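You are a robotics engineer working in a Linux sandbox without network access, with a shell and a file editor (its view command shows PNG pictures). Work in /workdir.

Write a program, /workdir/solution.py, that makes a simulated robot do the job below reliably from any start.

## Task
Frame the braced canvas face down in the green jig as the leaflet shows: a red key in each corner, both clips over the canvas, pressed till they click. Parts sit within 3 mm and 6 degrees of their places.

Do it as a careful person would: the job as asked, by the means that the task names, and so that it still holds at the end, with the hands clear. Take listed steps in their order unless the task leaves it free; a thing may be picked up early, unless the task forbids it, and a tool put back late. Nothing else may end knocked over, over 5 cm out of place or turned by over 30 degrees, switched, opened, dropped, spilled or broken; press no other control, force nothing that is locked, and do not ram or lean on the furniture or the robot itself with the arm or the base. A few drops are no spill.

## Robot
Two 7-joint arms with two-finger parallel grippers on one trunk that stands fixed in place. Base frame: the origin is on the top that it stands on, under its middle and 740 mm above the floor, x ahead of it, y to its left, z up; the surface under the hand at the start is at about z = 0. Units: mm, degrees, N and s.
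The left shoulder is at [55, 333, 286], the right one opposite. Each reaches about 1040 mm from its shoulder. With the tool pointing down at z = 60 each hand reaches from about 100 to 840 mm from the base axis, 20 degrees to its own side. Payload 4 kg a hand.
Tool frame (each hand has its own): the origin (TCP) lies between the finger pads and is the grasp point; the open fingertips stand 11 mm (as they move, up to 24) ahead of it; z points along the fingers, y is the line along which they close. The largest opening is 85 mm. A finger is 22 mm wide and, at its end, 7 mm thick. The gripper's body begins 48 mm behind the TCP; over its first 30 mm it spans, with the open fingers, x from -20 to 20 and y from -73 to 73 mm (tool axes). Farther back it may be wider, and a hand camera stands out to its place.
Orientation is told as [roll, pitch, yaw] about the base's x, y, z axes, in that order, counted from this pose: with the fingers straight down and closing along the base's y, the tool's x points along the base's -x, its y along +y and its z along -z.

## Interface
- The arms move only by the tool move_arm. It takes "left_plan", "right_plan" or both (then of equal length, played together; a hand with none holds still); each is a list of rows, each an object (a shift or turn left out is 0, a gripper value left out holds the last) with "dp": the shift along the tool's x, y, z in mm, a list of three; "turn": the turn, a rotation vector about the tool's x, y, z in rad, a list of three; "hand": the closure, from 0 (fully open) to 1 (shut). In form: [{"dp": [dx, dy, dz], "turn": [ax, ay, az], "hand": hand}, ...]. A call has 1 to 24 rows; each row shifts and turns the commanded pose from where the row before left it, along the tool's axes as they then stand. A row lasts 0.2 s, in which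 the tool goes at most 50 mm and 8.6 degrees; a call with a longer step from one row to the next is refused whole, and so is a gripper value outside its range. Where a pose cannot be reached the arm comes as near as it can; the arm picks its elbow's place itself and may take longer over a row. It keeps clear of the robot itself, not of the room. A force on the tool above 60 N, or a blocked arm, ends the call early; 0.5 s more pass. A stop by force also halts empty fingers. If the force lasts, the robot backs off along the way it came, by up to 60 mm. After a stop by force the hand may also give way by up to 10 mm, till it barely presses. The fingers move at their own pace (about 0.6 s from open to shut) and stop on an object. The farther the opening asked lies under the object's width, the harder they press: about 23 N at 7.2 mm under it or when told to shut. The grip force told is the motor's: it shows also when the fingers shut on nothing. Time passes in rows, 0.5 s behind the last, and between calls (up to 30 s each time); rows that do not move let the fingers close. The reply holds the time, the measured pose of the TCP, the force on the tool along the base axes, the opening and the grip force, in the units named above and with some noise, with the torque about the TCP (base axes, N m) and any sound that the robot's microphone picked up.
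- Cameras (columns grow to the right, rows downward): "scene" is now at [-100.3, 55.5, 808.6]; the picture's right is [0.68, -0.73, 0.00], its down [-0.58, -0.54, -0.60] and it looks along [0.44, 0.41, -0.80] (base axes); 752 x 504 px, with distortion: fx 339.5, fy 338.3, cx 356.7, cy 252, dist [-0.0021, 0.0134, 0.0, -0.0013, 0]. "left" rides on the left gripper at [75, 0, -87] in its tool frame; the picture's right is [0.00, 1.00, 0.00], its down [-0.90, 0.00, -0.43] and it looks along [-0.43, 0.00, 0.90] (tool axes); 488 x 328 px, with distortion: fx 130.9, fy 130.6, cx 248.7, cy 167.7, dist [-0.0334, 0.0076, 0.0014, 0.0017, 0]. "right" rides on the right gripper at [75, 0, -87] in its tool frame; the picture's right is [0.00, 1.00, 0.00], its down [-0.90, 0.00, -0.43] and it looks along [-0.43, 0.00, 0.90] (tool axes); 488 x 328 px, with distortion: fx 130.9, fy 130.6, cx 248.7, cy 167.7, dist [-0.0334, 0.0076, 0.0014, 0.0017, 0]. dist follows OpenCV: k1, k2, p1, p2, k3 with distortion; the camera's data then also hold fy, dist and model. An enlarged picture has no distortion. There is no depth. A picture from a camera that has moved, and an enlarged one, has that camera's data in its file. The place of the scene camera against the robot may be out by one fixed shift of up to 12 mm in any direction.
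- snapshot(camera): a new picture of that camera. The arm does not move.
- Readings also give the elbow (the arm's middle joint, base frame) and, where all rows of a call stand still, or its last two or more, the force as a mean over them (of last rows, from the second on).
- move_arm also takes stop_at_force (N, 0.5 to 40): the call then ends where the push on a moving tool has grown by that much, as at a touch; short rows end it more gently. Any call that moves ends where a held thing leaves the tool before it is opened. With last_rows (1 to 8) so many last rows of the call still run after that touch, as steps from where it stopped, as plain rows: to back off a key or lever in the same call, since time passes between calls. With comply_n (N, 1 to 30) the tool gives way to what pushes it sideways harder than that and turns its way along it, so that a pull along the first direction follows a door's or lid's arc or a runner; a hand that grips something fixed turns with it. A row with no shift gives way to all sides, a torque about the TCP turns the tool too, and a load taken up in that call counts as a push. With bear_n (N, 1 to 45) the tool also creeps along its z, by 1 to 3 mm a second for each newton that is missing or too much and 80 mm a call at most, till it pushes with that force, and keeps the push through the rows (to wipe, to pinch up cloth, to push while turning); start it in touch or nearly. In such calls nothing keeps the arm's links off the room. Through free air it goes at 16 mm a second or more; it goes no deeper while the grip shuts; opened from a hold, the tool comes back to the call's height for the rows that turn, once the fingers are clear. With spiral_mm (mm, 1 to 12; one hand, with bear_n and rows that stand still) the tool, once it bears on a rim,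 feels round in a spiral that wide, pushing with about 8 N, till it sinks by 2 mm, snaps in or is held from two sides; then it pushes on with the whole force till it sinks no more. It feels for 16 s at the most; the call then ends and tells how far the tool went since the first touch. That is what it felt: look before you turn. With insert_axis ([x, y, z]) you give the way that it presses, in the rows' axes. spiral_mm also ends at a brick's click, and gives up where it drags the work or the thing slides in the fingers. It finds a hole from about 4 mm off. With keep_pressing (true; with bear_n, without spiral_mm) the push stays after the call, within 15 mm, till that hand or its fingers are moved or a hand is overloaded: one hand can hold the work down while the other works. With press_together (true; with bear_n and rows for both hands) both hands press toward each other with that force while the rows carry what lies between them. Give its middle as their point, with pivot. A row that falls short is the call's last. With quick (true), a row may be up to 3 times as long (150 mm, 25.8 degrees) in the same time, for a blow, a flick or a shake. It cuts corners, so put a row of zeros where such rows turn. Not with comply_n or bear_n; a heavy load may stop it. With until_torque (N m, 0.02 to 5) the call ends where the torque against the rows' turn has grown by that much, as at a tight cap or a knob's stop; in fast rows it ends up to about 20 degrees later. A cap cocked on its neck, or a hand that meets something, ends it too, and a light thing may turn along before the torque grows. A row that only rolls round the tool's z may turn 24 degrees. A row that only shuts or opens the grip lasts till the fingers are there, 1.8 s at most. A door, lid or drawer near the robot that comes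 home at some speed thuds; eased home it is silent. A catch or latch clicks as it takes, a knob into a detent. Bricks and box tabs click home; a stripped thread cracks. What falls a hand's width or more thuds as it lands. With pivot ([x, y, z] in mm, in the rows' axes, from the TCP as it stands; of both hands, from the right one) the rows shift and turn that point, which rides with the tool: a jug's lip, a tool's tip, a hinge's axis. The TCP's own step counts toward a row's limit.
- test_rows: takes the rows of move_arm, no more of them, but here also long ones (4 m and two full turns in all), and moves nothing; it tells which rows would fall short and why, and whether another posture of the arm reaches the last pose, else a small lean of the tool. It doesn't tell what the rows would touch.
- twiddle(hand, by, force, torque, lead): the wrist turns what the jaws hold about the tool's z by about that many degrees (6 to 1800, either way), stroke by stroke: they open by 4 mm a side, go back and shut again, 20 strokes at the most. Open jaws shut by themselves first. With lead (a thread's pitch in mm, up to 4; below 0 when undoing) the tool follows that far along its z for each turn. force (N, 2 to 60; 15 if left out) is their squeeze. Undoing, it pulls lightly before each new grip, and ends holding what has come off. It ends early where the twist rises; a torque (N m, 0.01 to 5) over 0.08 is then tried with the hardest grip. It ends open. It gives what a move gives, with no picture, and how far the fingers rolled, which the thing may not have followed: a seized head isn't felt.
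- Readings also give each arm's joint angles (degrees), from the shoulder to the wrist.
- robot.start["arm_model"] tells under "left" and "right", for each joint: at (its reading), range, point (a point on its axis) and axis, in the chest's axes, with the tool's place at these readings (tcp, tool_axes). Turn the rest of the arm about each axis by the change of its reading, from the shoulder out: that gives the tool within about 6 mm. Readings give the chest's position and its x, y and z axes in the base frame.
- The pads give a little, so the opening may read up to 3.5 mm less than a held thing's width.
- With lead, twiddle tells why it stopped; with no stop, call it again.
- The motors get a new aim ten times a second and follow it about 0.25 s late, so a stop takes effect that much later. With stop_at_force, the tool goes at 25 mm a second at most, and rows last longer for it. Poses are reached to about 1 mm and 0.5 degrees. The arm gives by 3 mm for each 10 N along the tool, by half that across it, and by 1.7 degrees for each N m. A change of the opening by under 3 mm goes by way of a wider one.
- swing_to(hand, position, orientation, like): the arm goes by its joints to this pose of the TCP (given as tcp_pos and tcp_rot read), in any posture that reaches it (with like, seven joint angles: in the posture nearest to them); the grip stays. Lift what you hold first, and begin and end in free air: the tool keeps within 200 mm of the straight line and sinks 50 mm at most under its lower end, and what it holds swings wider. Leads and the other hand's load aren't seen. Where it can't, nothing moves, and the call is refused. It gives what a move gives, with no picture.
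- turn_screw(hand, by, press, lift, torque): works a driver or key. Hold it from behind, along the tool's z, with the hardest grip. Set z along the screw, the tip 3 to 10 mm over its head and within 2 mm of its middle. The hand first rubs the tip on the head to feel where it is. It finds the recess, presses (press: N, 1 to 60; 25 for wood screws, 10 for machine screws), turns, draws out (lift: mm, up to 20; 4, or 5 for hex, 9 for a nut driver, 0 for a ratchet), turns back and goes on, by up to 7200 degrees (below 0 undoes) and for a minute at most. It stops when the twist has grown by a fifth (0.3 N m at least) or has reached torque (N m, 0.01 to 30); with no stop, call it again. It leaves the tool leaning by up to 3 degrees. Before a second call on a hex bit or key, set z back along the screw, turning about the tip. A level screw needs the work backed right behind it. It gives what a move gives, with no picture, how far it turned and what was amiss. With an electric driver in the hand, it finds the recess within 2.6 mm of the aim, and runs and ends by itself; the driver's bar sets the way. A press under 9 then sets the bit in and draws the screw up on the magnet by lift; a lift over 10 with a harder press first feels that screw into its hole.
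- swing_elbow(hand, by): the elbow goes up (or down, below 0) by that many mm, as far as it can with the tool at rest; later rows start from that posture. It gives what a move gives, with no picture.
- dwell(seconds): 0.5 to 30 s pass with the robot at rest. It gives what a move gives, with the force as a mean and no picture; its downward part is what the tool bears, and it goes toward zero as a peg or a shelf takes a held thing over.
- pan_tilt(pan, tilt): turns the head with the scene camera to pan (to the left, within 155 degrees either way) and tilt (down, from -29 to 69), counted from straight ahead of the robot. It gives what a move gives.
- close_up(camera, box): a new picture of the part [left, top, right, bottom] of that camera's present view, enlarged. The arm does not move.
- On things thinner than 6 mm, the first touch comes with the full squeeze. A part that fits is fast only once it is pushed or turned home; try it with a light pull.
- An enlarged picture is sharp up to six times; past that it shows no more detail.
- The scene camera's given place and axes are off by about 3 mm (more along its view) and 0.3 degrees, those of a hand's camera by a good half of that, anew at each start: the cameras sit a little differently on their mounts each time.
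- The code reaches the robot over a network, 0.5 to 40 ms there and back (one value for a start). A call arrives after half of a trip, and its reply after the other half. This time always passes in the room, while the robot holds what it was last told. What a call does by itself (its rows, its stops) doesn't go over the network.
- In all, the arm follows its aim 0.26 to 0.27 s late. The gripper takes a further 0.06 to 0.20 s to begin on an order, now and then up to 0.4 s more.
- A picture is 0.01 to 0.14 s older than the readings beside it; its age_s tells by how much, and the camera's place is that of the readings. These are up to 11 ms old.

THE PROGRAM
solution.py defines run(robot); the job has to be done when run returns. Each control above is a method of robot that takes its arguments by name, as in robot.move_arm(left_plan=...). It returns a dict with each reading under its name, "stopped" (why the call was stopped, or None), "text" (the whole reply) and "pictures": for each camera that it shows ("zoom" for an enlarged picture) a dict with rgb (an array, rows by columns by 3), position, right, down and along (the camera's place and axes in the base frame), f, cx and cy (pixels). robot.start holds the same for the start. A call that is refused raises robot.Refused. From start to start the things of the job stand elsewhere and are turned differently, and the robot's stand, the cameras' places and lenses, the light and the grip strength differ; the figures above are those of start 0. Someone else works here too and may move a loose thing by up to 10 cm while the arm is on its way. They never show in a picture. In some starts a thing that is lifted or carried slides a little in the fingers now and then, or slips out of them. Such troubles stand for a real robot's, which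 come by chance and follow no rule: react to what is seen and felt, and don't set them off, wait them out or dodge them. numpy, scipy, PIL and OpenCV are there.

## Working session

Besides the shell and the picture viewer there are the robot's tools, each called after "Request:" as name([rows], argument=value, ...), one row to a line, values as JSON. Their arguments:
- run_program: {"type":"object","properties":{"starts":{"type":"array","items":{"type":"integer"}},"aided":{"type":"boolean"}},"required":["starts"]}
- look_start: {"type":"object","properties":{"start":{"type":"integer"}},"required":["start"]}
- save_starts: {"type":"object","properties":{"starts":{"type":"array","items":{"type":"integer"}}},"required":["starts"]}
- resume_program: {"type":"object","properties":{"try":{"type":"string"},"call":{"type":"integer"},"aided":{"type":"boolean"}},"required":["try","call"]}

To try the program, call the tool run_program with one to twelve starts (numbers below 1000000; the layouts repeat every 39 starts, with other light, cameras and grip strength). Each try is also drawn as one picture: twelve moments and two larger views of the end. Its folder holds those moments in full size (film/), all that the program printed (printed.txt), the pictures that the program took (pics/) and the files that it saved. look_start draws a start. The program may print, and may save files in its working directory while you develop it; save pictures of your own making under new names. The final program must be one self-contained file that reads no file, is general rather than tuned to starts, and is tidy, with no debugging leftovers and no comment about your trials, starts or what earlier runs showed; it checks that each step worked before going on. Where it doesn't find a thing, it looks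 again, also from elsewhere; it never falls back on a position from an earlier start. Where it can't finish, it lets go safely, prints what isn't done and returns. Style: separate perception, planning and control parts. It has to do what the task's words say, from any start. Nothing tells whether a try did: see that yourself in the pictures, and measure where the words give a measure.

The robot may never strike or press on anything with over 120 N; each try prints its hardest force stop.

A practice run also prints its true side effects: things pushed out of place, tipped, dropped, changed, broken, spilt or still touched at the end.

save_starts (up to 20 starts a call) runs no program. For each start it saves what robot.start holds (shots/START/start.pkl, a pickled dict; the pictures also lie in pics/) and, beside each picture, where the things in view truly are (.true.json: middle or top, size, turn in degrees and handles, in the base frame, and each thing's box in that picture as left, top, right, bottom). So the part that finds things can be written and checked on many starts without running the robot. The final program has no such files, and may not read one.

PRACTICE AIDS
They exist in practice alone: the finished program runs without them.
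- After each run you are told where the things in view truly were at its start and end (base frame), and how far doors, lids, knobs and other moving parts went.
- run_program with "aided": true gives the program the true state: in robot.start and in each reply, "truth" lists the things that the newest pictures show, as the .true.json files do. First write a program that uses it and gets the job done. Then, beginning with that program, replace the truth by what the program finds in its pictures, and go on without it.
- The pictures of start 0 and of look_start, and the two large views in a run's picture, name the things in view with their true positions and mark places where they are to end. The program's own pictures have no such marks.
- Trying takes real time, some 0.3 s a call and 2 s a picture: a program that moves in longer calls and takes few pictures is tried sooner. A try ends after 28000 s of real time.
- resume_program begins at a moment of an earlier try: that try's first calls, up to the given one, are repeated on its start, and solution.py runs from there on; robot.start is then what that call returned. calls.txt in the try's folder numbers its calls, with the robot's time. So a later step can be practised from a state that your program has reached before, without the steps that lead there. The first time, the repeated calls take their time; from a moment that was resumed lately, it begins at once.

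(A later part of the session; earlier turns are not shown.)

```bash
cd /workdir && wc -l src/*.py && cat src/00_head.py src/10_models.py
```

```text
   271 src/00_head.py
   201 src/10_models.py
   295 src/20_fit.py
    84 src/30_search.py
   147 src/35_world.py
   130 src/40_recognition.py
   138 src/50_kinematics.py
   446 src/60_planning.py
   140 src/70_control.py
   115 src/75_eyes.py
   303 src/77_mover.py
   332 src/80_job.py
  2602 total
"""Frames the braced canvas in the green jig, in the order of the leaflet.

Layout of this file: geometry, part models, perception, planning, control, the job.
Lengths are in mm and angles in radians; a pose is a 4 x 4 matrix.
"""
import itertools
import re
from dataclasses import dataclass, replace
from functools import cached_property, lru_cache

import cv2
import numpy as np
from scipy import fft, ndimage
from scipy.optimize import linprog
from scipy.sparse.csgraph import dijkstra
from scipy.spatial import ConvexHull
from scipy.spatial.distance import cdist
from scipy.spatial.transform import Rotation

DEG = np.pi / 180
UP = np.array([0.0, 0.0, 1.0])


class Trouble(Exception):
    """A step did not work out; the message tells why."""


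class Hopeless(Trouble):
    """Trying again would not help."""


# ======================================================================================
# Geometry
# ======================================================================================

def rigid(shift=(0, 0, 0), turn=(0, 0, 0)):
    """The pose with this shift and this rotation vector."""
    pose = np.eye(4)
    pose[:3, :3] = Rotation.from_rotvec(turn).as_matrix()
    pose[:3, 3] = shift
    return pose


def flat(x, y, z=0.0, yaw=0.0):
    """A level pose."""
    return rigid((x, y, z), (0, 0, yaw))


def shifted(pose, by):
    """The pose moved along the base axes."""
    return rigid(by) @ pose


def inverse(pose):
    return np.linalg.inv(pose)


def apply(pose, points):
    return np.asarray(points, float) @ pose[:3, :3].T + pose[:3, 3]


def place_of(pose):
    return pose[:3, 3]


def yaw_of(pose):
    return np.arctan2(pose[1, 0], pose[0, 0])


def turn_of(pose):
    return Rotation.from_matrix(pose[:3, :3]).as_rotvec()


def levelled(pose, z):
    return flat(pose[0, 3], pose[1, 3], z, yaw_of(pose))


def gap_between(a, b):
    """Distance and angle between two poses."""
    return norm(place_of(a) - place_of(b)), norm(turn_of(inverse(a) @ b))


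def norm(vectors):
    return np.linalg.norm(vectors, axis=-1)


def unit(vectors):
    return vectors / np.maximum(norm(vectors), 1e-9)[..., None]


def wrap(angle):
    return (angle + np.pi) % (2 * np.pi) - np.pi


def at_height(outline, z):
    return np.c_[outline, np.full(len(outline), float(z))]


def rectangle(x0, x1, y0, y1):
    x0, x1 = sorted((x0, x1))
    y0, y1 = sorted((y0, y1))
    return np.array([(x0, y0), (x1, y0), (x1, y1), (x0, y1)], float)


def circle(radius, x=0.0, y=0.0, corners=24):
    angles = np.arange(corners) * 2 * np.pi / corners
    return np.c_[x + radius * np.cos(angles), y + radius * np.sin(angles)]


def inset(outline, by):
    """An anticlockwise outline with each side moved inward."""
    along = unit(np.roll(outline, -1, 0) - outline)
    inward = np.c_[-along[:, 1], along[:, 0]]
    before = np.roll(inward, 1, 0)
    return outline + by * (inward + before) / (1 + (inward * before).sum(1))[:, None]


def prism(outline, z0, z1):
    return np.vstack([at_height(outline, z0), at_height(outline, z1)])


class Solid:
    """A convex body, kept as the planes that bound it."""

    def __init__(self, corners, planes=None):
        self.corners = np.asarray(corners, float)
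        if planes is None:
            planes = np.unique(ConvexHull(self.corners).equations.round(5), axis=0)
        self.planes = planes

    def moved(self, pose):
        return Solid(apply(pose, self.corners), self.planes @ inverse(pose))

    def grown(self, by):
        return Solid(self.corners, self.planes - [0, 0, 0, by])

    def points(self, spacing):
        """Points on the lines between the corners."""
        points = np.vstack([np.linspace(a, b, int(norm(b - a) / spacing) + 2)
                            for a, b in itertools.combinations(self.corners, 2)])
        _, kept = np.unique(np.round(points / spacing), axis=0, return_index=True)
        return np.vstack([self.corners, points[kept]])

    def distance(self, points):
        """A lower bound of the distance to the points; below 0 inside."""
        return (points @ self.planes[:, :3].T + self.planes[:, 3]).max(-1)

    def top(self, points):
        """How high the body reaches over each point; 0 beside it."""
        roof = self.planes[self.planes[:, 2] > 0.1]
        z = (-(points[:, :2] @ roof[:, :2].T + roof[:, 3]) / roof[:, 2]).min(1)
        return np.where(self.distance(np.c_[points[:, :2], z]) < 0.01, z, 0)

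    def hides(self, points, eye):
        """Whether the body stands between each point and the eye."""
        start = points @ self.planes[:, :3].T + self.planes[:, 3]
        rate = (self.planes[:, :3] @ eye + self.planes[:, 3]) - start
        rate = np.where(np.abs(rate) < 1e-9, 1e-9, rate)
        crossing = -start / rate
        enter = np.where(rate < 0, crossing, 0).max(1)
        leave = np.where(rate > 0, crossing, 1).min(1)
        return np.maximum(enter, 0) < np.minimum(leave, 1)


class Balls:
    """A body made of balls."""

    def __init__(self, centres, radii):
        self.centres = np.asarray(centres, float)
        self.radii = np.broadcast_to(radii, len(self.centres))

    @classmethod
    def along(cls, start, end, radius):
        count = int(2 * norm(np.subtract(end, start)) / radius) + 2
        return cls(np.linspace(start, end, count), radius)

    @classmethod
    def joined(cls, bodies):
        return cls(np.vstack([body.centres for body in bodies]), np.hstack([body.radii for body in bodies]))

    def distance(self, points):
        return (cdist(points.reshape(-1, 3), self.centres) - self.radii).min(1).reshape(points.shape[:-1])

    def hides(self, points, eye):
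        rays, centres = points - eye, self.centres - eye
        length = norm(rays)[:, None]
        ahead = (rays / length) @ centres.T
        nearest = ahead.clip(0, length)
        return np.any((centres ** 2).sum(1) - 2 * nearest * ahead + nearest ** 2 < self.radii ** 2, 1)


class Shape:
    """What a camera sees of a thing (edges) and what it takes up (solids)."""

    def __init__(self, cue, period=2 * np.pi):
        self.cue = cue                      # the colour measure in which its edges show
        self.period = period                # the turn about z after which it looks the same
        self.details = []                   # (point, radius): the places worth a close look
        self.telling = 1.0                  # the share of that radius within which its edges tell it from others
        self.plan = []                      # (outline, height): what it is sought by from above
        self.edges = np.zeros((0, 4, 3))    # two ends and the normals of the two faces
        self.sharp = np.zeros(0, bool)      # shows also where it is no part of the silhouette
        self.solids = []

    def add_edges(self, a, b, normal_a, normal_b, sharp):
        rows = np.stack(np.broadcast_arrays(a, b, normal_a, normal_b), 1)
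        self.edges = np.concatenate([self.edges, rows])
        self.sharp = np.r_[self.sharp, np.full(len(rows), sharp)]

    def add_mark(self, outline, z, closed=True):
        """An outline on a face that looks up."""
        ring = at_height(outline, z)
        ends = (ring, np.roll(ring, -1, 0)) if closed else (ring[:-1], ring[1:])
        self.add_edges(*ends, UP, UP, True)

    def add_tower(self, levels, sharp=(), convex=True):
        """A body through (outline, height) levels, from the bottom up."""
        rings = [at_height(outline, z) for outline, z in levels]
        sides = [unit(np.cross(np.roll(low, -1, 0) - low, high - low))
                 for low, high in zip(rings, rings[1:])]
        faces = [-UP] + sides + [UP]
        for i, ring in enumerate(rings):
            self.add_edges(ring, np.roll(ring, -1, 0), faces[i], faces[i + 1], i in sharp)
        for low, high, side in zip(rings, rings[1:], sides):
            self.add_edges(low, high, np.roll(side, 1, 0), side, False)
        if convex:
            self.solids.append(Solid(np.vstack(rings)))

    def toppled(self, middle, *turns):
        """The same thing as it lies after these turns, with its point `middle` over the origin."""
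        pose = rigid(-np.array(middle))
        for turn in turns:
            pose = rigid(turn=np.multiply(turn, DEG)) @ pose
        pose = shifted(pose, -self.corners_at(pose)[:, 2].min() * UP)
        shape = Shape(self.cue, self.period)
        shape.edges = np.concatenate([apply(pose, self.edges[:, :2]), self.edges[:, 2:] @ pose[:3, :3].T], 1)
        shape.sharp, shape.solids = self.sharp, self.solids_at(pose)
        shape.details = [(apply(pose, point), radius) for point, radius in self.details]
        for corners in (solid.corners for solid in shape.solids):
            shape.plan.append((corners[ConvexHull(corners[:, :2]).vertices, :2], corners[:, 2].mean().round()))
        return shape

    @cached_property
    def radius(self):
        return norm(self.corners_at(np.eye(4))[:, :2]).max()

    @property
    def small(self):
        """Whether it has to be seen enlarged to be sure of it."""
        return self.radius < 50

    @property
    def like_turns(self):
        """The turns about z after which it looks the same."""
        return [flat(0, 0, 0, yaw) for yaw in np.arange(0, 2 * np.pi, self.period)]

    @cached_property
    def skin(self):
        """Points all over the shape, no more than a few mm apart."""
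        return np.vstack([solid.points(self.radius / 10 + 2) for solid in self.solids])

    def gap_between(self, a, b):
        """Distance and turn between two level poses, leaving out turns after which it looks the same."""
        repeats = 2 * np.pi / self.period
        return norm(place_of(a) - place_of(b)), abs(wrap(repeats * (yaw_of(a) - yaw_of(b)))) / repeats

    def solids_at(self, pose):
        return [solid.moved(pose) for solid in self.solids]

    def corners_at(self, pose):
        return apply(pose, np.vstack([solid.corners for solid in self.solids]))


# ======================================================================================
# Part models. Each part's origin is on its underside, with z up as it lies in the frame.
# ======================================================================================

BOARD_HALF = (147.4, 121.5)     # the jig's board; x runs along the long mouldings
BOARD_TOP = 12.0
NEST_HALF = (124.9, 99.7)       # the inner faces of its corner blocks
BLOCK_WIDTH, BLOCK_REACH, BLOCK_HEIGHT = 14.0, 40.0, 12.7
BLOCK_BEVEL = (2.0, 3.6)        # inward, downward
SCREW_X, SCREW_RADIUS = 139.0, 4.0

FRAME_HALF = (123.9, 98.5)      # half the lengths of the long and the short mouldings
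MOULDING_WIDTH, MOULDING_HEIGHT = 34.0, 22.0
FRAME_TOP = BOARD_TOP + MOULDING_HEIGHT
LIP_WIDTH, LIP_HEIGHT = 7.0, 6.5
POCKET_ALONG = 24.0             # from the tip of a mitre to the middle of its pocket
POCKET = (11.2, 7.0, 4.0)       # reach from the mitre, half width there, half width at the mitre
POCKET_DEPTH = 15.5
PIN_Y, PIN_RADIUS, PIN_HEIGHT = 3.0, 2.5, 7.0

KEY = (11.0, 6.4, 3.5)          # half length, half width at the ends, half width at the waist
KEY_HEIGHT = 15.0
KEY_BEVEL = (1.2, 2.6)          # inward, along the height; it is the same either way up

CANVAS_HALF, CANVAS_HEIGHT = (88.9, 63.5), 14.8
CANVAS_BAR, BRACE_WIDTH, CLOTH = 20.0, 17.8, 1.0

CLIP_RADIUS, CLIP_HEIGHT = 8.0, 16.0
TONGUE = (31.0, 6.0, 2.3)       # reach along y, half width, thickness

LEAFLET = (210.0, 145.0, 265.0, 193.0)      # half width, lean of the top edge, height, depth

QUADRANTS = ((1, 1), (-1, 1), (-1, -1), (1, -1))


def jig_shape():
    shape = Shape("green", np.pi)
    (bx, by), (nx, ny) = BOARD_HALF, NEST_HALF
    board = rectangle(-bx, bx, -by, by)
    shape.add_tower([(board, 0), (board, BOARD_TOP)])
    shape.plan = [(board, BOARD_TOP)]
    shape.details = [((sx * nx, sy * ny, BOARD_TOP), 48) for sx, sy in QUADRANTS]
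    top = BOARD_TOP + BLOCK_HEIGHT
    for sx, sy in QUADRANTS:
        across = rectangle(sx * nx, sx * (nx + BLOCK_WIDTH),
                           sy * (ny - BLOCK_REACH), sy * (ny + BLOCK_WIDTH))
        along = rectangle(sx * (nx - BLOCK_REACH), sx * nx, sy * ny, sy * (ny + BLOCK_WIDTH))
        for block in (across, along):
            shape.add_tower([(block, BOARD_TOP), (block, top - BLOCK_BEVEL[1]),
                             (inset(block, BLOCK_BEVEL[0]), top)])
    for x in (-SCREW_X, SCREW_X):
        shape.add_mark(circle(SCREW_RADIUS, x, corners=16), BOARD_TOP + 0.3)
    return shape


def mitred(half_length, width):
    """Outline of a moulding whose outer face is at y = -MOULDING_WIDTH / 2."""
    y = -MOULDING_WIDTH / 2
    return np.array([(-half_length, y), (half_length, y),
                     (half_length - width, y + width), (width - half_length, y + width)])


def moulding_shape(half_length, with_pin):
    shape = Shape("any")
    body = mitred(half_length, MOULDING_WIDTH)
    foot = mitred(half_length, MOULDING_WIDTH + LIP_WIDTH)
    reach, wide, narrow = POCKET
    along, inward = np.array([-1, 1]) / 2 ** 0.5, np.array([-1, -1]) / 2 ** 0.5
    pocket = np.array([body[1] + (POCKET_ALONG + a) * along + b * inward
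                       for a, b in ((-narrow, 0), (-wide, reach), (wide, reach), (narrow, 0))])
    end = np.vstack([body[1], pocket, body[2]])
    top = np.vstack([end, end[::-1] * [-1, 1]])
    shape.add_mark(top, MOULDING_HEIGHT)
    shape.plan = [(top, MOULDING_HEIGHT)]
    shape.details = [((s * (half_length - 20), 0, MOULDING_HEIGHT), 38) for s in (-1, 1)]
    shape.telling = 0.44
    shape.solids += [Solid(prism(body, 0, MOULDING_HEIGHT)), Solid(prism(foot, 0, LIP_HEIGHT))]
    if with_pin:
        pin = circle(PIN_RADIUS, 0, PIN_Y, corners=8)
        shape.solids.append(Solid(prism(pin, MOULDING_HEIGHT, MOULDING_HEIGHT + PIN_HEIGHT)))
    return shape


def key_shape():
    shape = Shape("red", np.pi)
    a, b, c = KEY
    bow = np.array([(a, -b), (a, b), (0, c), (-a, b), (-a, -b), (0, -c)])
    face, bevel = inset(bow, KEY_BEVEL[0]), KEY_BEVEL[1]
    levels = [(face, 0), (bow, bevel), (bow, KEY_HEIGHT - bevel), (face, KEY_HEIGHT)]
    shape.add_tower(levels, convex=False)
    shape.plan = [(bow, KEY_HEIGHT / 2)]
    shape.details = [((0, 0, KEY_HEIGHT), 26)]
    for wing in ([0, 1, 2, 5], [2, 3, 4, 5]):
        shape.solids.append(Solid(np.vstack([at_height(o[wing], z) for o, z in levels])))
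    return shape


def canvas_shape():
    shape = Shape("any", np.pi)
    (cx, cy), bar, brace = CANVAS_HALF, CANVAS_BAR, BRACE_WIDTH / 2
    outer, inner = rectangle(-cx, cx, -cy, cy), rectangle(bar - cx, cx - bar, bar - cy, cy - bar)
    shape.plan = [(outline, CANVAS_HEIGHT) for outline in
                  (outer, inner, rectangle(-brace, brace, bar - cy, cy - bar))]
    shape.details = [((sx * (cx - bar), sy * (cy - bar), CANVAS_HEIGHT), 45) for sx, sy in QUADRANTS]
    shape.add_mark(outer, CANVAS_HEIGHT)
    shape.add_mark(inner, CANVAS_HEIGHT)
    shape.solids.append(Solid(prism(outer, 0, CLOTH)))
    shape.solids.append(Solid(prism(rectangle(-brace, brace, -cy, cy), 0, CANVAS_HEIGHT)))
    for s in (-1, 1):
        shape.add_mark(np.array([(s * brace, bar - cy), (s * brace, cy - bar)]), CANVAS_HEIGHT, False)
        for outline in (rectangle(s * cx, s * (cx - bar), -cy, cy),
                        rectangle(-cx, cx, s * cy, s * (cy - bar))):
            shape.solids.append(Solid(prism(outline, 0, CANVAS_HEIGHT)))
    return shape


def clip_shape():
    shape = Shape("dark")
    knob = circle(CLIP_RADIUS, corners=32)
    shape.add_tower([(knob, 0), (knob, CLIP_HEIGHT - 0.7), (inset(knob, 0.7), CLIP_HEIGHT)], sharp=(2,))
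    reach, half, thickness = TONGUE
    tongue = rectangle(-half, half, 4, reach)
    shape.add_tower([(tongue, 0), (tongue, thickness)])
    shape.plan = [(knob, CLIP_HEIGHT), (rectangle(-half, half, CLIP_RADIUS, reach), thickness)]
    shape.details = [((0, 10, 5), 32)]
    return shape


def leaflet_shape():
    """A board that leans back, away from its foot edge along x, with a prop behind it."""
    shape = Shape("any")
    half, lean, height, depth = LEAFLET
    face = np.array([(-half, 0, 0), (half, 0, 0), (half, lean, height), (-half, lean, height)])
    normal = unit(np.array([0, -height, lean]))
    shape.add_edges(face, np.roll(face, -1, 0), normal, normal, True)
    shape.solids.append(Solid(np.vstack([face, (-half, depth, 0), (half, depth, 0)])))
    return shape


JIG, STANDING_LEAFLET = jig_shape(), leaflet_shape()
SHAPES = {"long moulding": moulding_shape(FRAME_HALF[0], True),
          "short moulding": moulding_shape(FRAME_HALF[1], False),
          "canvas": canvas_shape(), "key": key_shape(), "clip": clip_shape()}

# Toppled parts. A quarter turn about y that lifts their +x end sets them up again, or a step toward it.
KEY_MIDDLE, CLIP_MIDDLE = (0, 0, KEY_HEIGHT / 2), (0, 0, CLIP_HEIGHT / 2)
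KEY_ON_SIDE = SHAPES["key"].toppled(KEY_MIDDLE, (0, 0, 90), (0, 90, 0))
KEY_ON_END = SHAPES["key"].toppled(KEY_MIDDLE, (0, 90, 0))
CLIPS_ON_SIDE = [SHAPES["clip"].toppled(CLIP_MIDDLE, (0, 0, yaw), (0, 90, 0)) for yaw in (-3.7, 183.7)]
CLIP_ON_TOP = SHAPES["clip"].toppled(CLIP_MIDDLE, (0, 180, 0), (0, 0, -90))
TOPPLED = {"key": [KEY_ON_SIDE, KEY_ON_END], "clip": CLIPS_ON_SIDE + [CLIP_ON_TOP]}
LIES = {kind: [shape] + TOPPLED.get(kind, []) for kind, shape in SHAPES.items()}


def frame_places():
    """For each kind of part, in the order of the leaflet, its places in the jig."""
    x, y = np.subtract(FRAME_HALF, MOULDING_WIDTH / 2)
    key_x, key_y = np.subtract(FRAME_HALF, POCKET_ALONG / 2 ** 0.5)
    long_ones = [flat(0, -y, BOARD_TOP), flat(0, y, BOARD_TOP, np.pi)]
    return {"long moulding": long_ones,
            "short moulding": [flat(s * x, 0, BOARD_TOP, s * np.pi / 2) for s in (-1, 1)],
            "key": [flat(sx * key_x, sy * key_y, FRAME_TOP - POCKET_DEPTH, -sx * sy * np.pi / 4)
                    for sx, sy in QUADRANTS],
            "canvas": [flat(0, 0, BOARD_TOP + LIP_HEIGHT)],
            "clip": [pose @ flat(0, PIN_Y, MOULDING_HEIGHT) for pose in long_ones]}


PLACES = frame_places()
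CARRIERS = {"key": 2, "canvas": 4, "clip": 1}       # on how many mouldings a part rests

# The gripper, in the tool frame.
FULL_OPENING = 85.3
PAD_HALF_WIDTH, PAD_THICKNESS, PAD_LENGTH = 11.0, 7.0, 38.0


def fingertip(opening):
    """How far the fingertips stand ahead of the TCP; they ride on a parallel linkage."""
    return np.sqrt(57.15 ** 2 - (opening / 2 - 4.9) ** 2) - 32.9


@lru_cache(maxsize=None)
def gripper_solids(opening):
    """The body, the palm, and each finger's pad, back and links."""
    tip, inner = fingertip(opening), opening / 2
    solids = [Solid(prism(rectangle(-38, 38, -43, 43), -142, -62)),
              Solid(prism(rectangle(-20, 20, -30, 30), -62, -48))]
    for s in (-1, 1):
        def slice_at(z, half, y0, y1):
            return at_height(rectangle(-half, half, s * y0, s * y1), z)
        root = tip - PAD_LENGTH
        solids += [
            Solid(np.vstack([slice_at(z, PAD_HALF_WIDTH, inner, inner + PAD_THICKNESS)
                             for z in (root, tip)])),
            Solid(np.vstack([slice_at(z, 8, inner + 2, inner + 15) for z in (root, tip - 7)])),
            Solid(np.vstack([slice_at(root + 4, 19, inner, inner + 18),
                             slice_at(root - 18, 19, max(inner - 18, 0), inner + 34),
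                             slice_at(-62, 19, 0, 66 + opening / 12),
                             slice_at(-85, 19, 0, 66 + opening / 12)]))]
    return solids
```

```bash
cd /workdir && cat src/20_fit.py src/30_search.py
```

```text
# ======================================================================================
# Perception, part 1: pictures, and fitting a thing's edges to them
# ======================================================================================

ALL_MOVES = np.eye(6)                   # twists: shifts along and turns about x, y, z
LEVEL_MOVES = ALL_MOVES[[0, 1, 5]]      # those of a thing that lies on a surface


def camera_pose(picture):
    """The pose whose columns are the picture's right, down and along."""
    axes = np.column_stack([picture["right"], picture["down"], picture["along"]])
    return rigid(picture["position"], Rotation.from_matrix(axes).as_rotvec())


class View:
    """A picture, the pose it was taken from, and the bodies that stood in the way."""

    def __init__(self, picture, pose, occluders=()):
        self.rgb = np.asarray(picture["rgb"])
        self.size = np.array(self.rgb.shape[1::-1])
        self.focal = np.array([picture["f"], picture.get("fy", picture["f"])])
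        self.centre = np.array([picture["cx"], picture["cy"]]) - 0.5
        self.pose = pose
        self.occluders = list(occluders)
        self._images = {}

    @property
    def eye(self):
        return place_of(self.pose)

    def project(self, points):
        """Pixels of the points; far outside the picture for those behind the camera."""
        local = (np.asarray(points, float) - self.eye) @ self.pose[:3, :3]
        depth = local[..., 2:]
        return np.where(depth > 5, local[..., :2] / np.maximum(depth, 5), 9.0).clip(-9, 9) * self.focal + self.centre

    def contains(self, pixels, border=0):
        return np.all((pixels >= border) & (pixels <= self.size - 1 - border), -1)

    def unhidden(self, points, others=(), among=None):
        seen = np.ones(len(points), bool) if among is None else among
        for body in itertools.chain(self.occluders, others):
            if not seen.any():
                break
            seen[seen] = ~body.hides(points[seen], self.eye)
        return seen

    def sees(self, points, border=0, others=()):
        return self.unhidden(points, others, self.contains(self.project(points), border))

    def pixels_per_mm(self, points):
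        return self.focal[0] / np.maximum((points - self.eye) @ self.pose[:3, 2], 20)

    def colours(self, points):
        return sample(self.rgb.astype(np.float32), self.project(points))

    def cue(self, name):
        if name not in self._images:
            self._images[name] = colour_cue(self.rgb, name)
        return self._images[name]

    def edge_field(self, name, blur):
        key = name, round(blur, 1)
        if key not in self._images:
            self._images[key] = edge_field(self.cue(name), key[1])
        return self._images[key]


def sample(image, pixels):
    """Bilinear values of an image at an array of (column, row)."""
    grid = np.asarray(pixels, np.float32).reshape(len(pixels), -1, 2)
    values = cv2.remap(image, grid[..., 0], grid[..., 1], cv2.INTER_LINEAR, borderMode=cv2.BORDER_REPLICATE)
    return values.reshape(pixels.shape[:-1] + (-1,))


def colour_cue(rgb, name):
    """Channels, free of the overall brightness, in which a kind of edge stands out."""
    image = cv2.GaussianBlur(rgb.astype(np.float32), (0, 0), 0.6)
    r, g, b = np.moveaxis(image, -1, 0)
    grey = (r + g + b) / 3
    level = cv2.GaussianBlur(grey, (0, 0), 6) + 12
    if name == "red":
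        channels = [np.maximum(r - 1.25 * g - 4, 0) / level]
    elif name == "green":
        channels = [2.5 * (g - r) / level]
    elif name == "dark":
        channels = [np.log(grey + 8), 3 * cv2.GaussianBlur(np.log((b + 8) / (r + 8)), (0, 0), 1)]
    else:
        channels = [grey / level, 0.7 * (r - b) / level]
    return np.stack(channels, -1)


def edge_field(cue, blur, valid=np.s_[:]):
    """At each pixel, the direction across an edge (doubled angle) times its strength from 0 to 1."""
    gx, gy = (cv2.Sobel(cue, cv2.CV_32F, *order, scale=1 / 8).reshape(cue.shape) for order in ((1, 0), (0, 1)))
    tensor = np.stack([(gx * gx - gy * gy).sum(-1), 2 * (gx * gy).sum(-1), (gx * gx + gy * gy).sum(-1)], -1)
    tensor = cv2.GaussianBlur(tensor, (0, 0), 0.8)
    energy = tensor[..., 2]
    grain = max(6 * float(np.median(energy[valid].ravel()[::7])), 0.012 ** 2)
    scale = energy + grain + 0.5 * cv2.GaussianBlur(energy, (0, 0), 4)
    return cv2.GaussianBlur(tensor[..., :2] / scale[..., None], (0, 0), blur) * float(np.sqrt(1 + blur * blur / 2))


class EdgePoints:
    """Points along those edges of a shape that one view shows."""

    def __init__(self, shape, pose, view, others=(), spacing=6.0):
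        a, b, normal_a, normal_b = np.moveaxis(shape.edges, 1, 0)
        to_eye = apply(inverse(pose), view.eye) - (a + b) / 2
        front_a, front_b = (normal_a * to_eye).sum(1) > 0, (normal_b * to_eye).sum(1) > 0
        shown = (front_a != front_b) | (shape.sharp & front_a & front_b)
        a, b = a[shown], b[shown]
        pixels = norm(b - a) * view.focal[0] / norm(to_eye[shown])
        counts = np.clip(np.round(pixels / spacing), 1, 150).astype(int)
        edge = np.repeat(np.arange(len(a)), counts)
        share = (np.arange(len(edge)) - (np.cumsum(counts) - counts)[edge] + 0.5) / counts[edge]
        points = apply(pose, a[edge] + share[:, None] * (b - a)[edge])
        along = view.project(points + 0.1 * unit(b - a)[edge] @ pose[:3, :3].T) - view.project(points)
        own = [solid.grown(-0.15) for solid in shape.solids_at(pose)]
        keep = view.sees(points, 4, itertools.chain(own, others))
        keep &= norm(along) > 0.03 * view.pixels_per_mm(points)
        self.view, self.points = view, points[keep]
        self.pixels = view.project(self.points)
        self.along = unit(along[keep])
        self.across = self.along[:, ::-1] * [-1, 1]

    def __len__(self):
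        return len(self.points)

    def flow(self, twists, pivot):
        """Pixel motion (point, twist, 2) for each unit twist about the pivot."""
        step = 1e-3 * (twists[:, :3] + np.cross(twists[:, 3:], self.points[:, None] - pivot))
        return (self.view.project(self.points[:, None] + step) - self.pixels[:, None]) * 1e3

    def rates(self, twists, pivot):
        """The part of that motion which goes across the edges."""
        return np.einsum("ntk,nk->nt", self.flow(twists, pivot), self.across)

    def match(self, cue, reach):
        """Offset across each edge, in pixels, to the best step near it, and how clear that is."""
        offsets = np.arange(-reach - 2, reach + 2.01, 0.5)
        lines = self.pixels[:, None] + offsets[:, None] * self.across[:, None]
        profile = sum(sample(self.view.cue(cue), lines + t * self.along[:, None]) for t in range(-2, 3)) / 5
        energy = (np.gradient(profile, 0.5, axis=1) ** 2).sum(-1)
        strength = np.sqrt(ndimage.gaussian_filter1d(energy, 2.0 if cue == "dark" else 1.0, axis=1))
        is_peak = strength >= ndimage.maximum_filter1d(strength, 3, axis=1)
        is_peak[:, :2] = is_peak[:, -2:] = False
        best = np.argmax(strength * is_peak * np.exp(-0.5 * (offsets / reach) ** 2), 1).clip(1, len(offsets) - 2)
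        rows = np.arange(len(best))
        before, peak, after = (strength[rows, best + i] for i in (-1, 0, 1))
        offset = offsets[best] + 0.25 * (before - after) / np.minimum(before - 2 * peak + after, -1e-9)
        clarity = is_peak[rows, best] * peak ** 2 / (peak ** 2 + 0.015 ** 2)
        return np.where(clarity > 0, offset, 0), clarity

    def doubled_angle(self):
        nx, ny = self.across.T
        return np.c_[nx * nx - ny * ny, 2 * nx * ny]

    def agreement(self, cue):
        """For each point: near 1 if the picture has an edge that runs the same way there, about 0 if not."""
        return (sample(self.view.edge_field(cue, 1.0), self.pixels[:, None])[:, 0] * self.doubled_angle()).sum(1)


def edges_in(views, shape, pose, others=()):
    return [sight for sight in (EdgePoints(shape, pose, view, others) for view in views) if len(sight)]


@dataclass
class Fit:
    """A thing's pose, its edge points that were in sight (in its own frame), and how well the pictures show each."""
    shape: Shape
    pose: np.ndarray
    points: np.ndarray
    found: np.ndarray

    @classmethod
    def judged(cls, shape, pose, views, others=()):
        sights = edges_in(views, shape, pose, others)
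        points = np.vstack([np.zeros((0, 3))] + [sight.points for sight in sights])
        found = np.hstack([[]] + [sight.agreement(shape.cue) for sight in sights])
        return cls(shape, pose, apply(inverse(pose), points), found)

    @property
    def score(self):
        return self.found.sum() / (len(self.found) + 3)

    @property
    def detail_scores(self):
        """The scores of those of the shape's details that were in sight."""
        near = [norm(self.points - point) < self.shape.telling * radius for point, radius in self.shape.details]
        return [self.found[chosen].sum() / (chosen.sum() + 3) for chosen in near if chosen.sum() > 12]


def twisted(pose, twist, pivot):
    return rigid(pivot + twist[:3], twist[3:]) @ shifted(pose, -pivot)


def in_axes(frame, twists):
    """Twists given in the axes of a frame, in base axes."""
    return (twists.reshape(-1, 3) @ frame[:3, :3].T).reshape(-1, 6)


def vote(shape, pose, views, reach, turns, others=(), steps=8, twists=LEVEL_MOVES):
    """The pose whose edges the views bear out best, over a grid of two shifts and the turns."""
    step = reach / steps
    axis = np.arange(-steps, steps + 1) * step
    shifts = np.stack(np.meshgrid(axis, axis), -1).reshape(-1, 2).astype(np.float32)
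    best = (-np.inf, pose)
    for turn in turns:
        turned = twisted(pose, turn * twists[2], place_of(pose))
        total, count = np.zeros(len(shifts)), 8
        for view in views:
            blur = float(np.clip(0.5 * step * view.pixels_per_mm(place_of(pose)), 1, 12))
            found = EdgePoints(shape, turned, view, others, spacing=max(5, 2 * blur))
            if len(found):
                moved = found.pixels[:, None] + shifts @ found.flow(twists[:2], place_of(pose))
                values = sample(view.edge_field(shape.cue, blur), moved) * view.contains(moved)[..., None]
                total += np.einsum("nsk,nk->s", values, found.doubled_angle())
                count += len(found)
        i = np.argmax(total - 1e-6 * norm(shifts))
        if total[i] / count - 1e-6 * abs(turn) > best[0]:
            best = (total[i] / count - 1e-6 * abs(turn), shifted(turned, shifts[i] @ twists[:2, :3]))
    return best[1]


def robust_step(rates, offset, clarity, width, slack, moved):
    """The step that best explains the edges' offsets; `slack` is how far each unknown may be out."""
    step = np.zeros(len(slack))
    for _ in range(5):
        weight = clarity / (1 + ((offset - rates @ step) / (0.4 * width)) ** 2) ** 2 / 4
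        normal = rates.T @ (weight[:, None] * rates) + np.diag(1 / slack ** 2)
        step = np.linalg.solve(normal, rates.T @ (weight * offset) - moved / slack ** 2)
    return step


def refine(shape, pose, views, others=(), twists=LEVEL_MOVES, slack=(5.0, 5.0, 0.1), reach=6.0):
    """Moves the pose by the twists till its edges lie on those in the views."""
    pivot, moved = place_of(pose), np.zeros(len(twists))
    for width in (reach, 0.6 * reach, max(0.35 * reach, 2.0), 2.0, 2.0):
        sights = edges_in(views, shape, pose, others)
        if not sights:
            break
        offset, clarity = np.hstack([sight.match(shape.cue, width) for sight in sights])
        rates = np.vstack([sight.rates(twists, pivot) for sight in sights])
        step = robust_step(rates, offset, clarity, width, np.array(slack), moved)
        moved += step
        pose = twisted(pose, step @ twists, pivot)
    return Fit.judged(shape, pose, views, others)


def align(shape, pose, views, reach, turn, others=(), twists=LEVEL_MOVES):
    """Votes from coarse to fine within `reach` and `turn` of the pose."""
    scale = max(view.pixels_per_mm(place_of(pose)) for view in views)
    while True:
        step = max(reach / 8, 1.5 / scale)
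        count = int(np.ceil(turn * shape.radius / (2 * step)))
        pose = vote(shape, pose, views, reach, np.linspace(-turn, turn, 2 * count + 1), others,
                    max(1, round(reach / step)), twists)
        if step * scale < 3.5:
            return pose
        reach, turn = 2.5 * step, min(turn, 4 * step / shape.radius)


def locate(shape, pose, views, reach, turn, others=(), height=0.0, tilt=0.0):
    """Where a thing is that is within `reach` and `turn` about z of the pose; it may be out in height and tilt too."""
    slack = np.array([5.0, 5.0, height, tilt, tilt, 0.1])
    pose = align(shape, pose, views, reach, turn, others)
    return refine(shape, pose, views, others, ALL_MOVES[slack > 0], slack[slack > 0])


def fit_mount(shape, pose, views, others=()):
    """How a hand camera sits on its mount, from its views of a level thing at several turns of the hand.

    Gives the correction of the camera's pose, which the views have then taken on, and the thing's fit.
    """
    slack = np.r_[8, 8, 0.1, np.full(3, 2.0), np.full(3, 0.4 * DEG)]
    correction, moved = np.eye(4), np.zeros(9)
    for width in (14, 10, 7, 5, 3, 2, 2, 2):
        sights = edges_in(views, shape, pose, others)
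        if not sights:
            break
        offset, clarity = np.hstack([sight.match(shape.cue, width) for sight in sights])
        rates = np.vstack([np.c_[sight.rates(LEVEL_MOVES, place_of(pose)),
                                 -sight.rates(in_axes(sight.view.pose, ALL_MOVES), sight.view.eye)]
                           for sight in sights])
        step = robust_step(rates, offset, clarity, width, slack, moved)
        moved += step
        pose = twisted(pose, step[:3] @ LEVEL_MOVES, place_of(pose))
        change = rigid(step[3:6], step[6:])
        correction = correction @ change
        for view in views:
            view.pose = view.pose @ change
    return correction, Fit.judged(shape, pose, views, others)


# ======================================================================================
# Perception, part 2: searching the table from above
# ======================================================================================

class Chart:
    """A grid over a level area, onto which views are laid."""

    def __init__(self, frame, low, high, cell):
        self.frame, self.cell = frame @ flat(*low), cell
        self.size = np.ceil(np.subtract(high, low) / cell).astype(int)

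    def points(self, cells, z):
        return apply(self.frame, at_height(np.asarray(cells) * self.cell, z))

    def laid(self, view, image, z):
        """The image of a view as seen from above at height z, and how much each cell of it counts."""
        to_camera = inverse(view.pose) @ self.frame @ flat(0, 0, z) @ np.diag([self.cell, self.cell, 1, 1])
        lens = np.array([(view.focal[0], 0, view.centre[0]), (0, view.focal[1], view.centre[1]), (0, 0, 1)])
        coarse = np.maximum(self.size // 6, 2)
        axes = [(np.arange(n) + 0.5) * size / n - 0.5 for n, size in zip(coarse, self.size)]
        points = self.points(np.stack(np.meshgrid(*axes), -1).reshape(-1, 2), z)
        seen = view.sees(points, border=3)
        if not seen.any():
            return None, None
        detail = self.cell * view.focal[0] / norm(points - view.eye)
        blur = 0.4 * np.median(detail[seen])
        image = cv2.warpPerspective(cv2.GaussianBlur(image, (0, 0), blur), lens @ to_camera[:3, [0, 1, 3]],
                                    tuple(self.size), flags=cv2.INTER_LINEAR | cv2.WARP_INVERSE_MAP,
                                    borderMode=cv2.BORDER_REPLICATE)
        weight = (seen * np.minimum(detail, 1) ** 2).reshape(coarse[::-1]).astype(np.float32)
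        return image.reshape(*self.size[::-1], -1), cv2.resize(weight, tuple(self.size))

    def edges(self, views, cue, z, blur):
        """The edge field of all views together, as complex numbers."""
        total, weights = np.zeros((*self.size[::-1], 2), np.float32), np.float32(1e-3)
        for view in views:
            image, weight = self.laid(view, view.cue(cue), z)
            if image is not None:
                x, y, w, h = cv2.boundingRect((weight > 0).astype(np.uint8))
                part = np.s_[y:y + h, x:x + w]
                total[part] += weight[part][..., None] * edge_field(image[part], blur, weight[part] > 0)
                weights = weights + weight
        return (total[..., 0] + 1j * total[..., 1]) / weights

    def matches(self, shape, views, count, z=0.0):
        """The level poses, best first, at which the shape's plan agrees with the edges in the views."""
        radius = max(norm(outline).max() for outline, _ in shape.plan)
        padded = [fft.next_fast_len(int(n + radius / self.cell)) for n in self.size[::-1]]
        layers = {}
        for outline, height in shape.plan:
            layers.setdefault(height, []).append(along_outline(outline, self.cell))
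        layers = [(fft.fft2(self.edges(views, shape.cue, z + height, 1.2), padded), *np.hstack(parts))
                  for height, parts in layers.items()]
        total = sum(len(places) for _, places, _ in layers)
        best, best_yaw = np.full(padded, -1, np.float32), np.zeros(padded, np.float32)
        for yaw in np.linspace(0, shape.period, int(shape.period * radius / self.cell / 2.5), endpoint=False):
            spectrum = 0
            for edges, places, directions in layers:
                cells, stencil = places * np.exp(1j * yaw) / self.cell, np.zeros(padded, np.complex64)
                np.add.at(stencil, (np.round(cells.imag).astype(int), np.round(cells.real).astype(int)),
                          -(directions * np.exp(1j * yaw)) ** 2)
                spectrum = spectrum + edges * fft.fft2(stencil).conj()
            score = fft.ifft2(spectrum).real / total
            best_yaw[score > best] = yaw
            best = np.maximum(best, score)
        best = best[:self.size[1], :self.size[0]].copy()
        found = []
        for _ in range(count):
            row, column = np.unravel_index(np.argmax(best), best.shape)
            pose = self.frame @ flat(column * self.cell, row * self.cell, z, best_yaw[row, column])
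            found.append((float(best[row, column]), pose))
            cv2.circle(best, (int(column), int(row)), int(16 / self.cell), -1, -1)
        return found


def along_outline(outline, spacing):
    """Places and directions along a closed outline, as complex numbers."""
    ring = np.r_[outline, outline[:1]] @ [1, 1j]
    run = np.r_[0, np.cumsum(np.abs(np.diff(ring)))]
    at = np.arange(spacing / 2, run[-1], spacing)
    sides = np.diff(ring)[np.searchsorted(run, at) - 1]
    return np.array([np.interp(at, run, ring), sides / np.abs(sides)])
```

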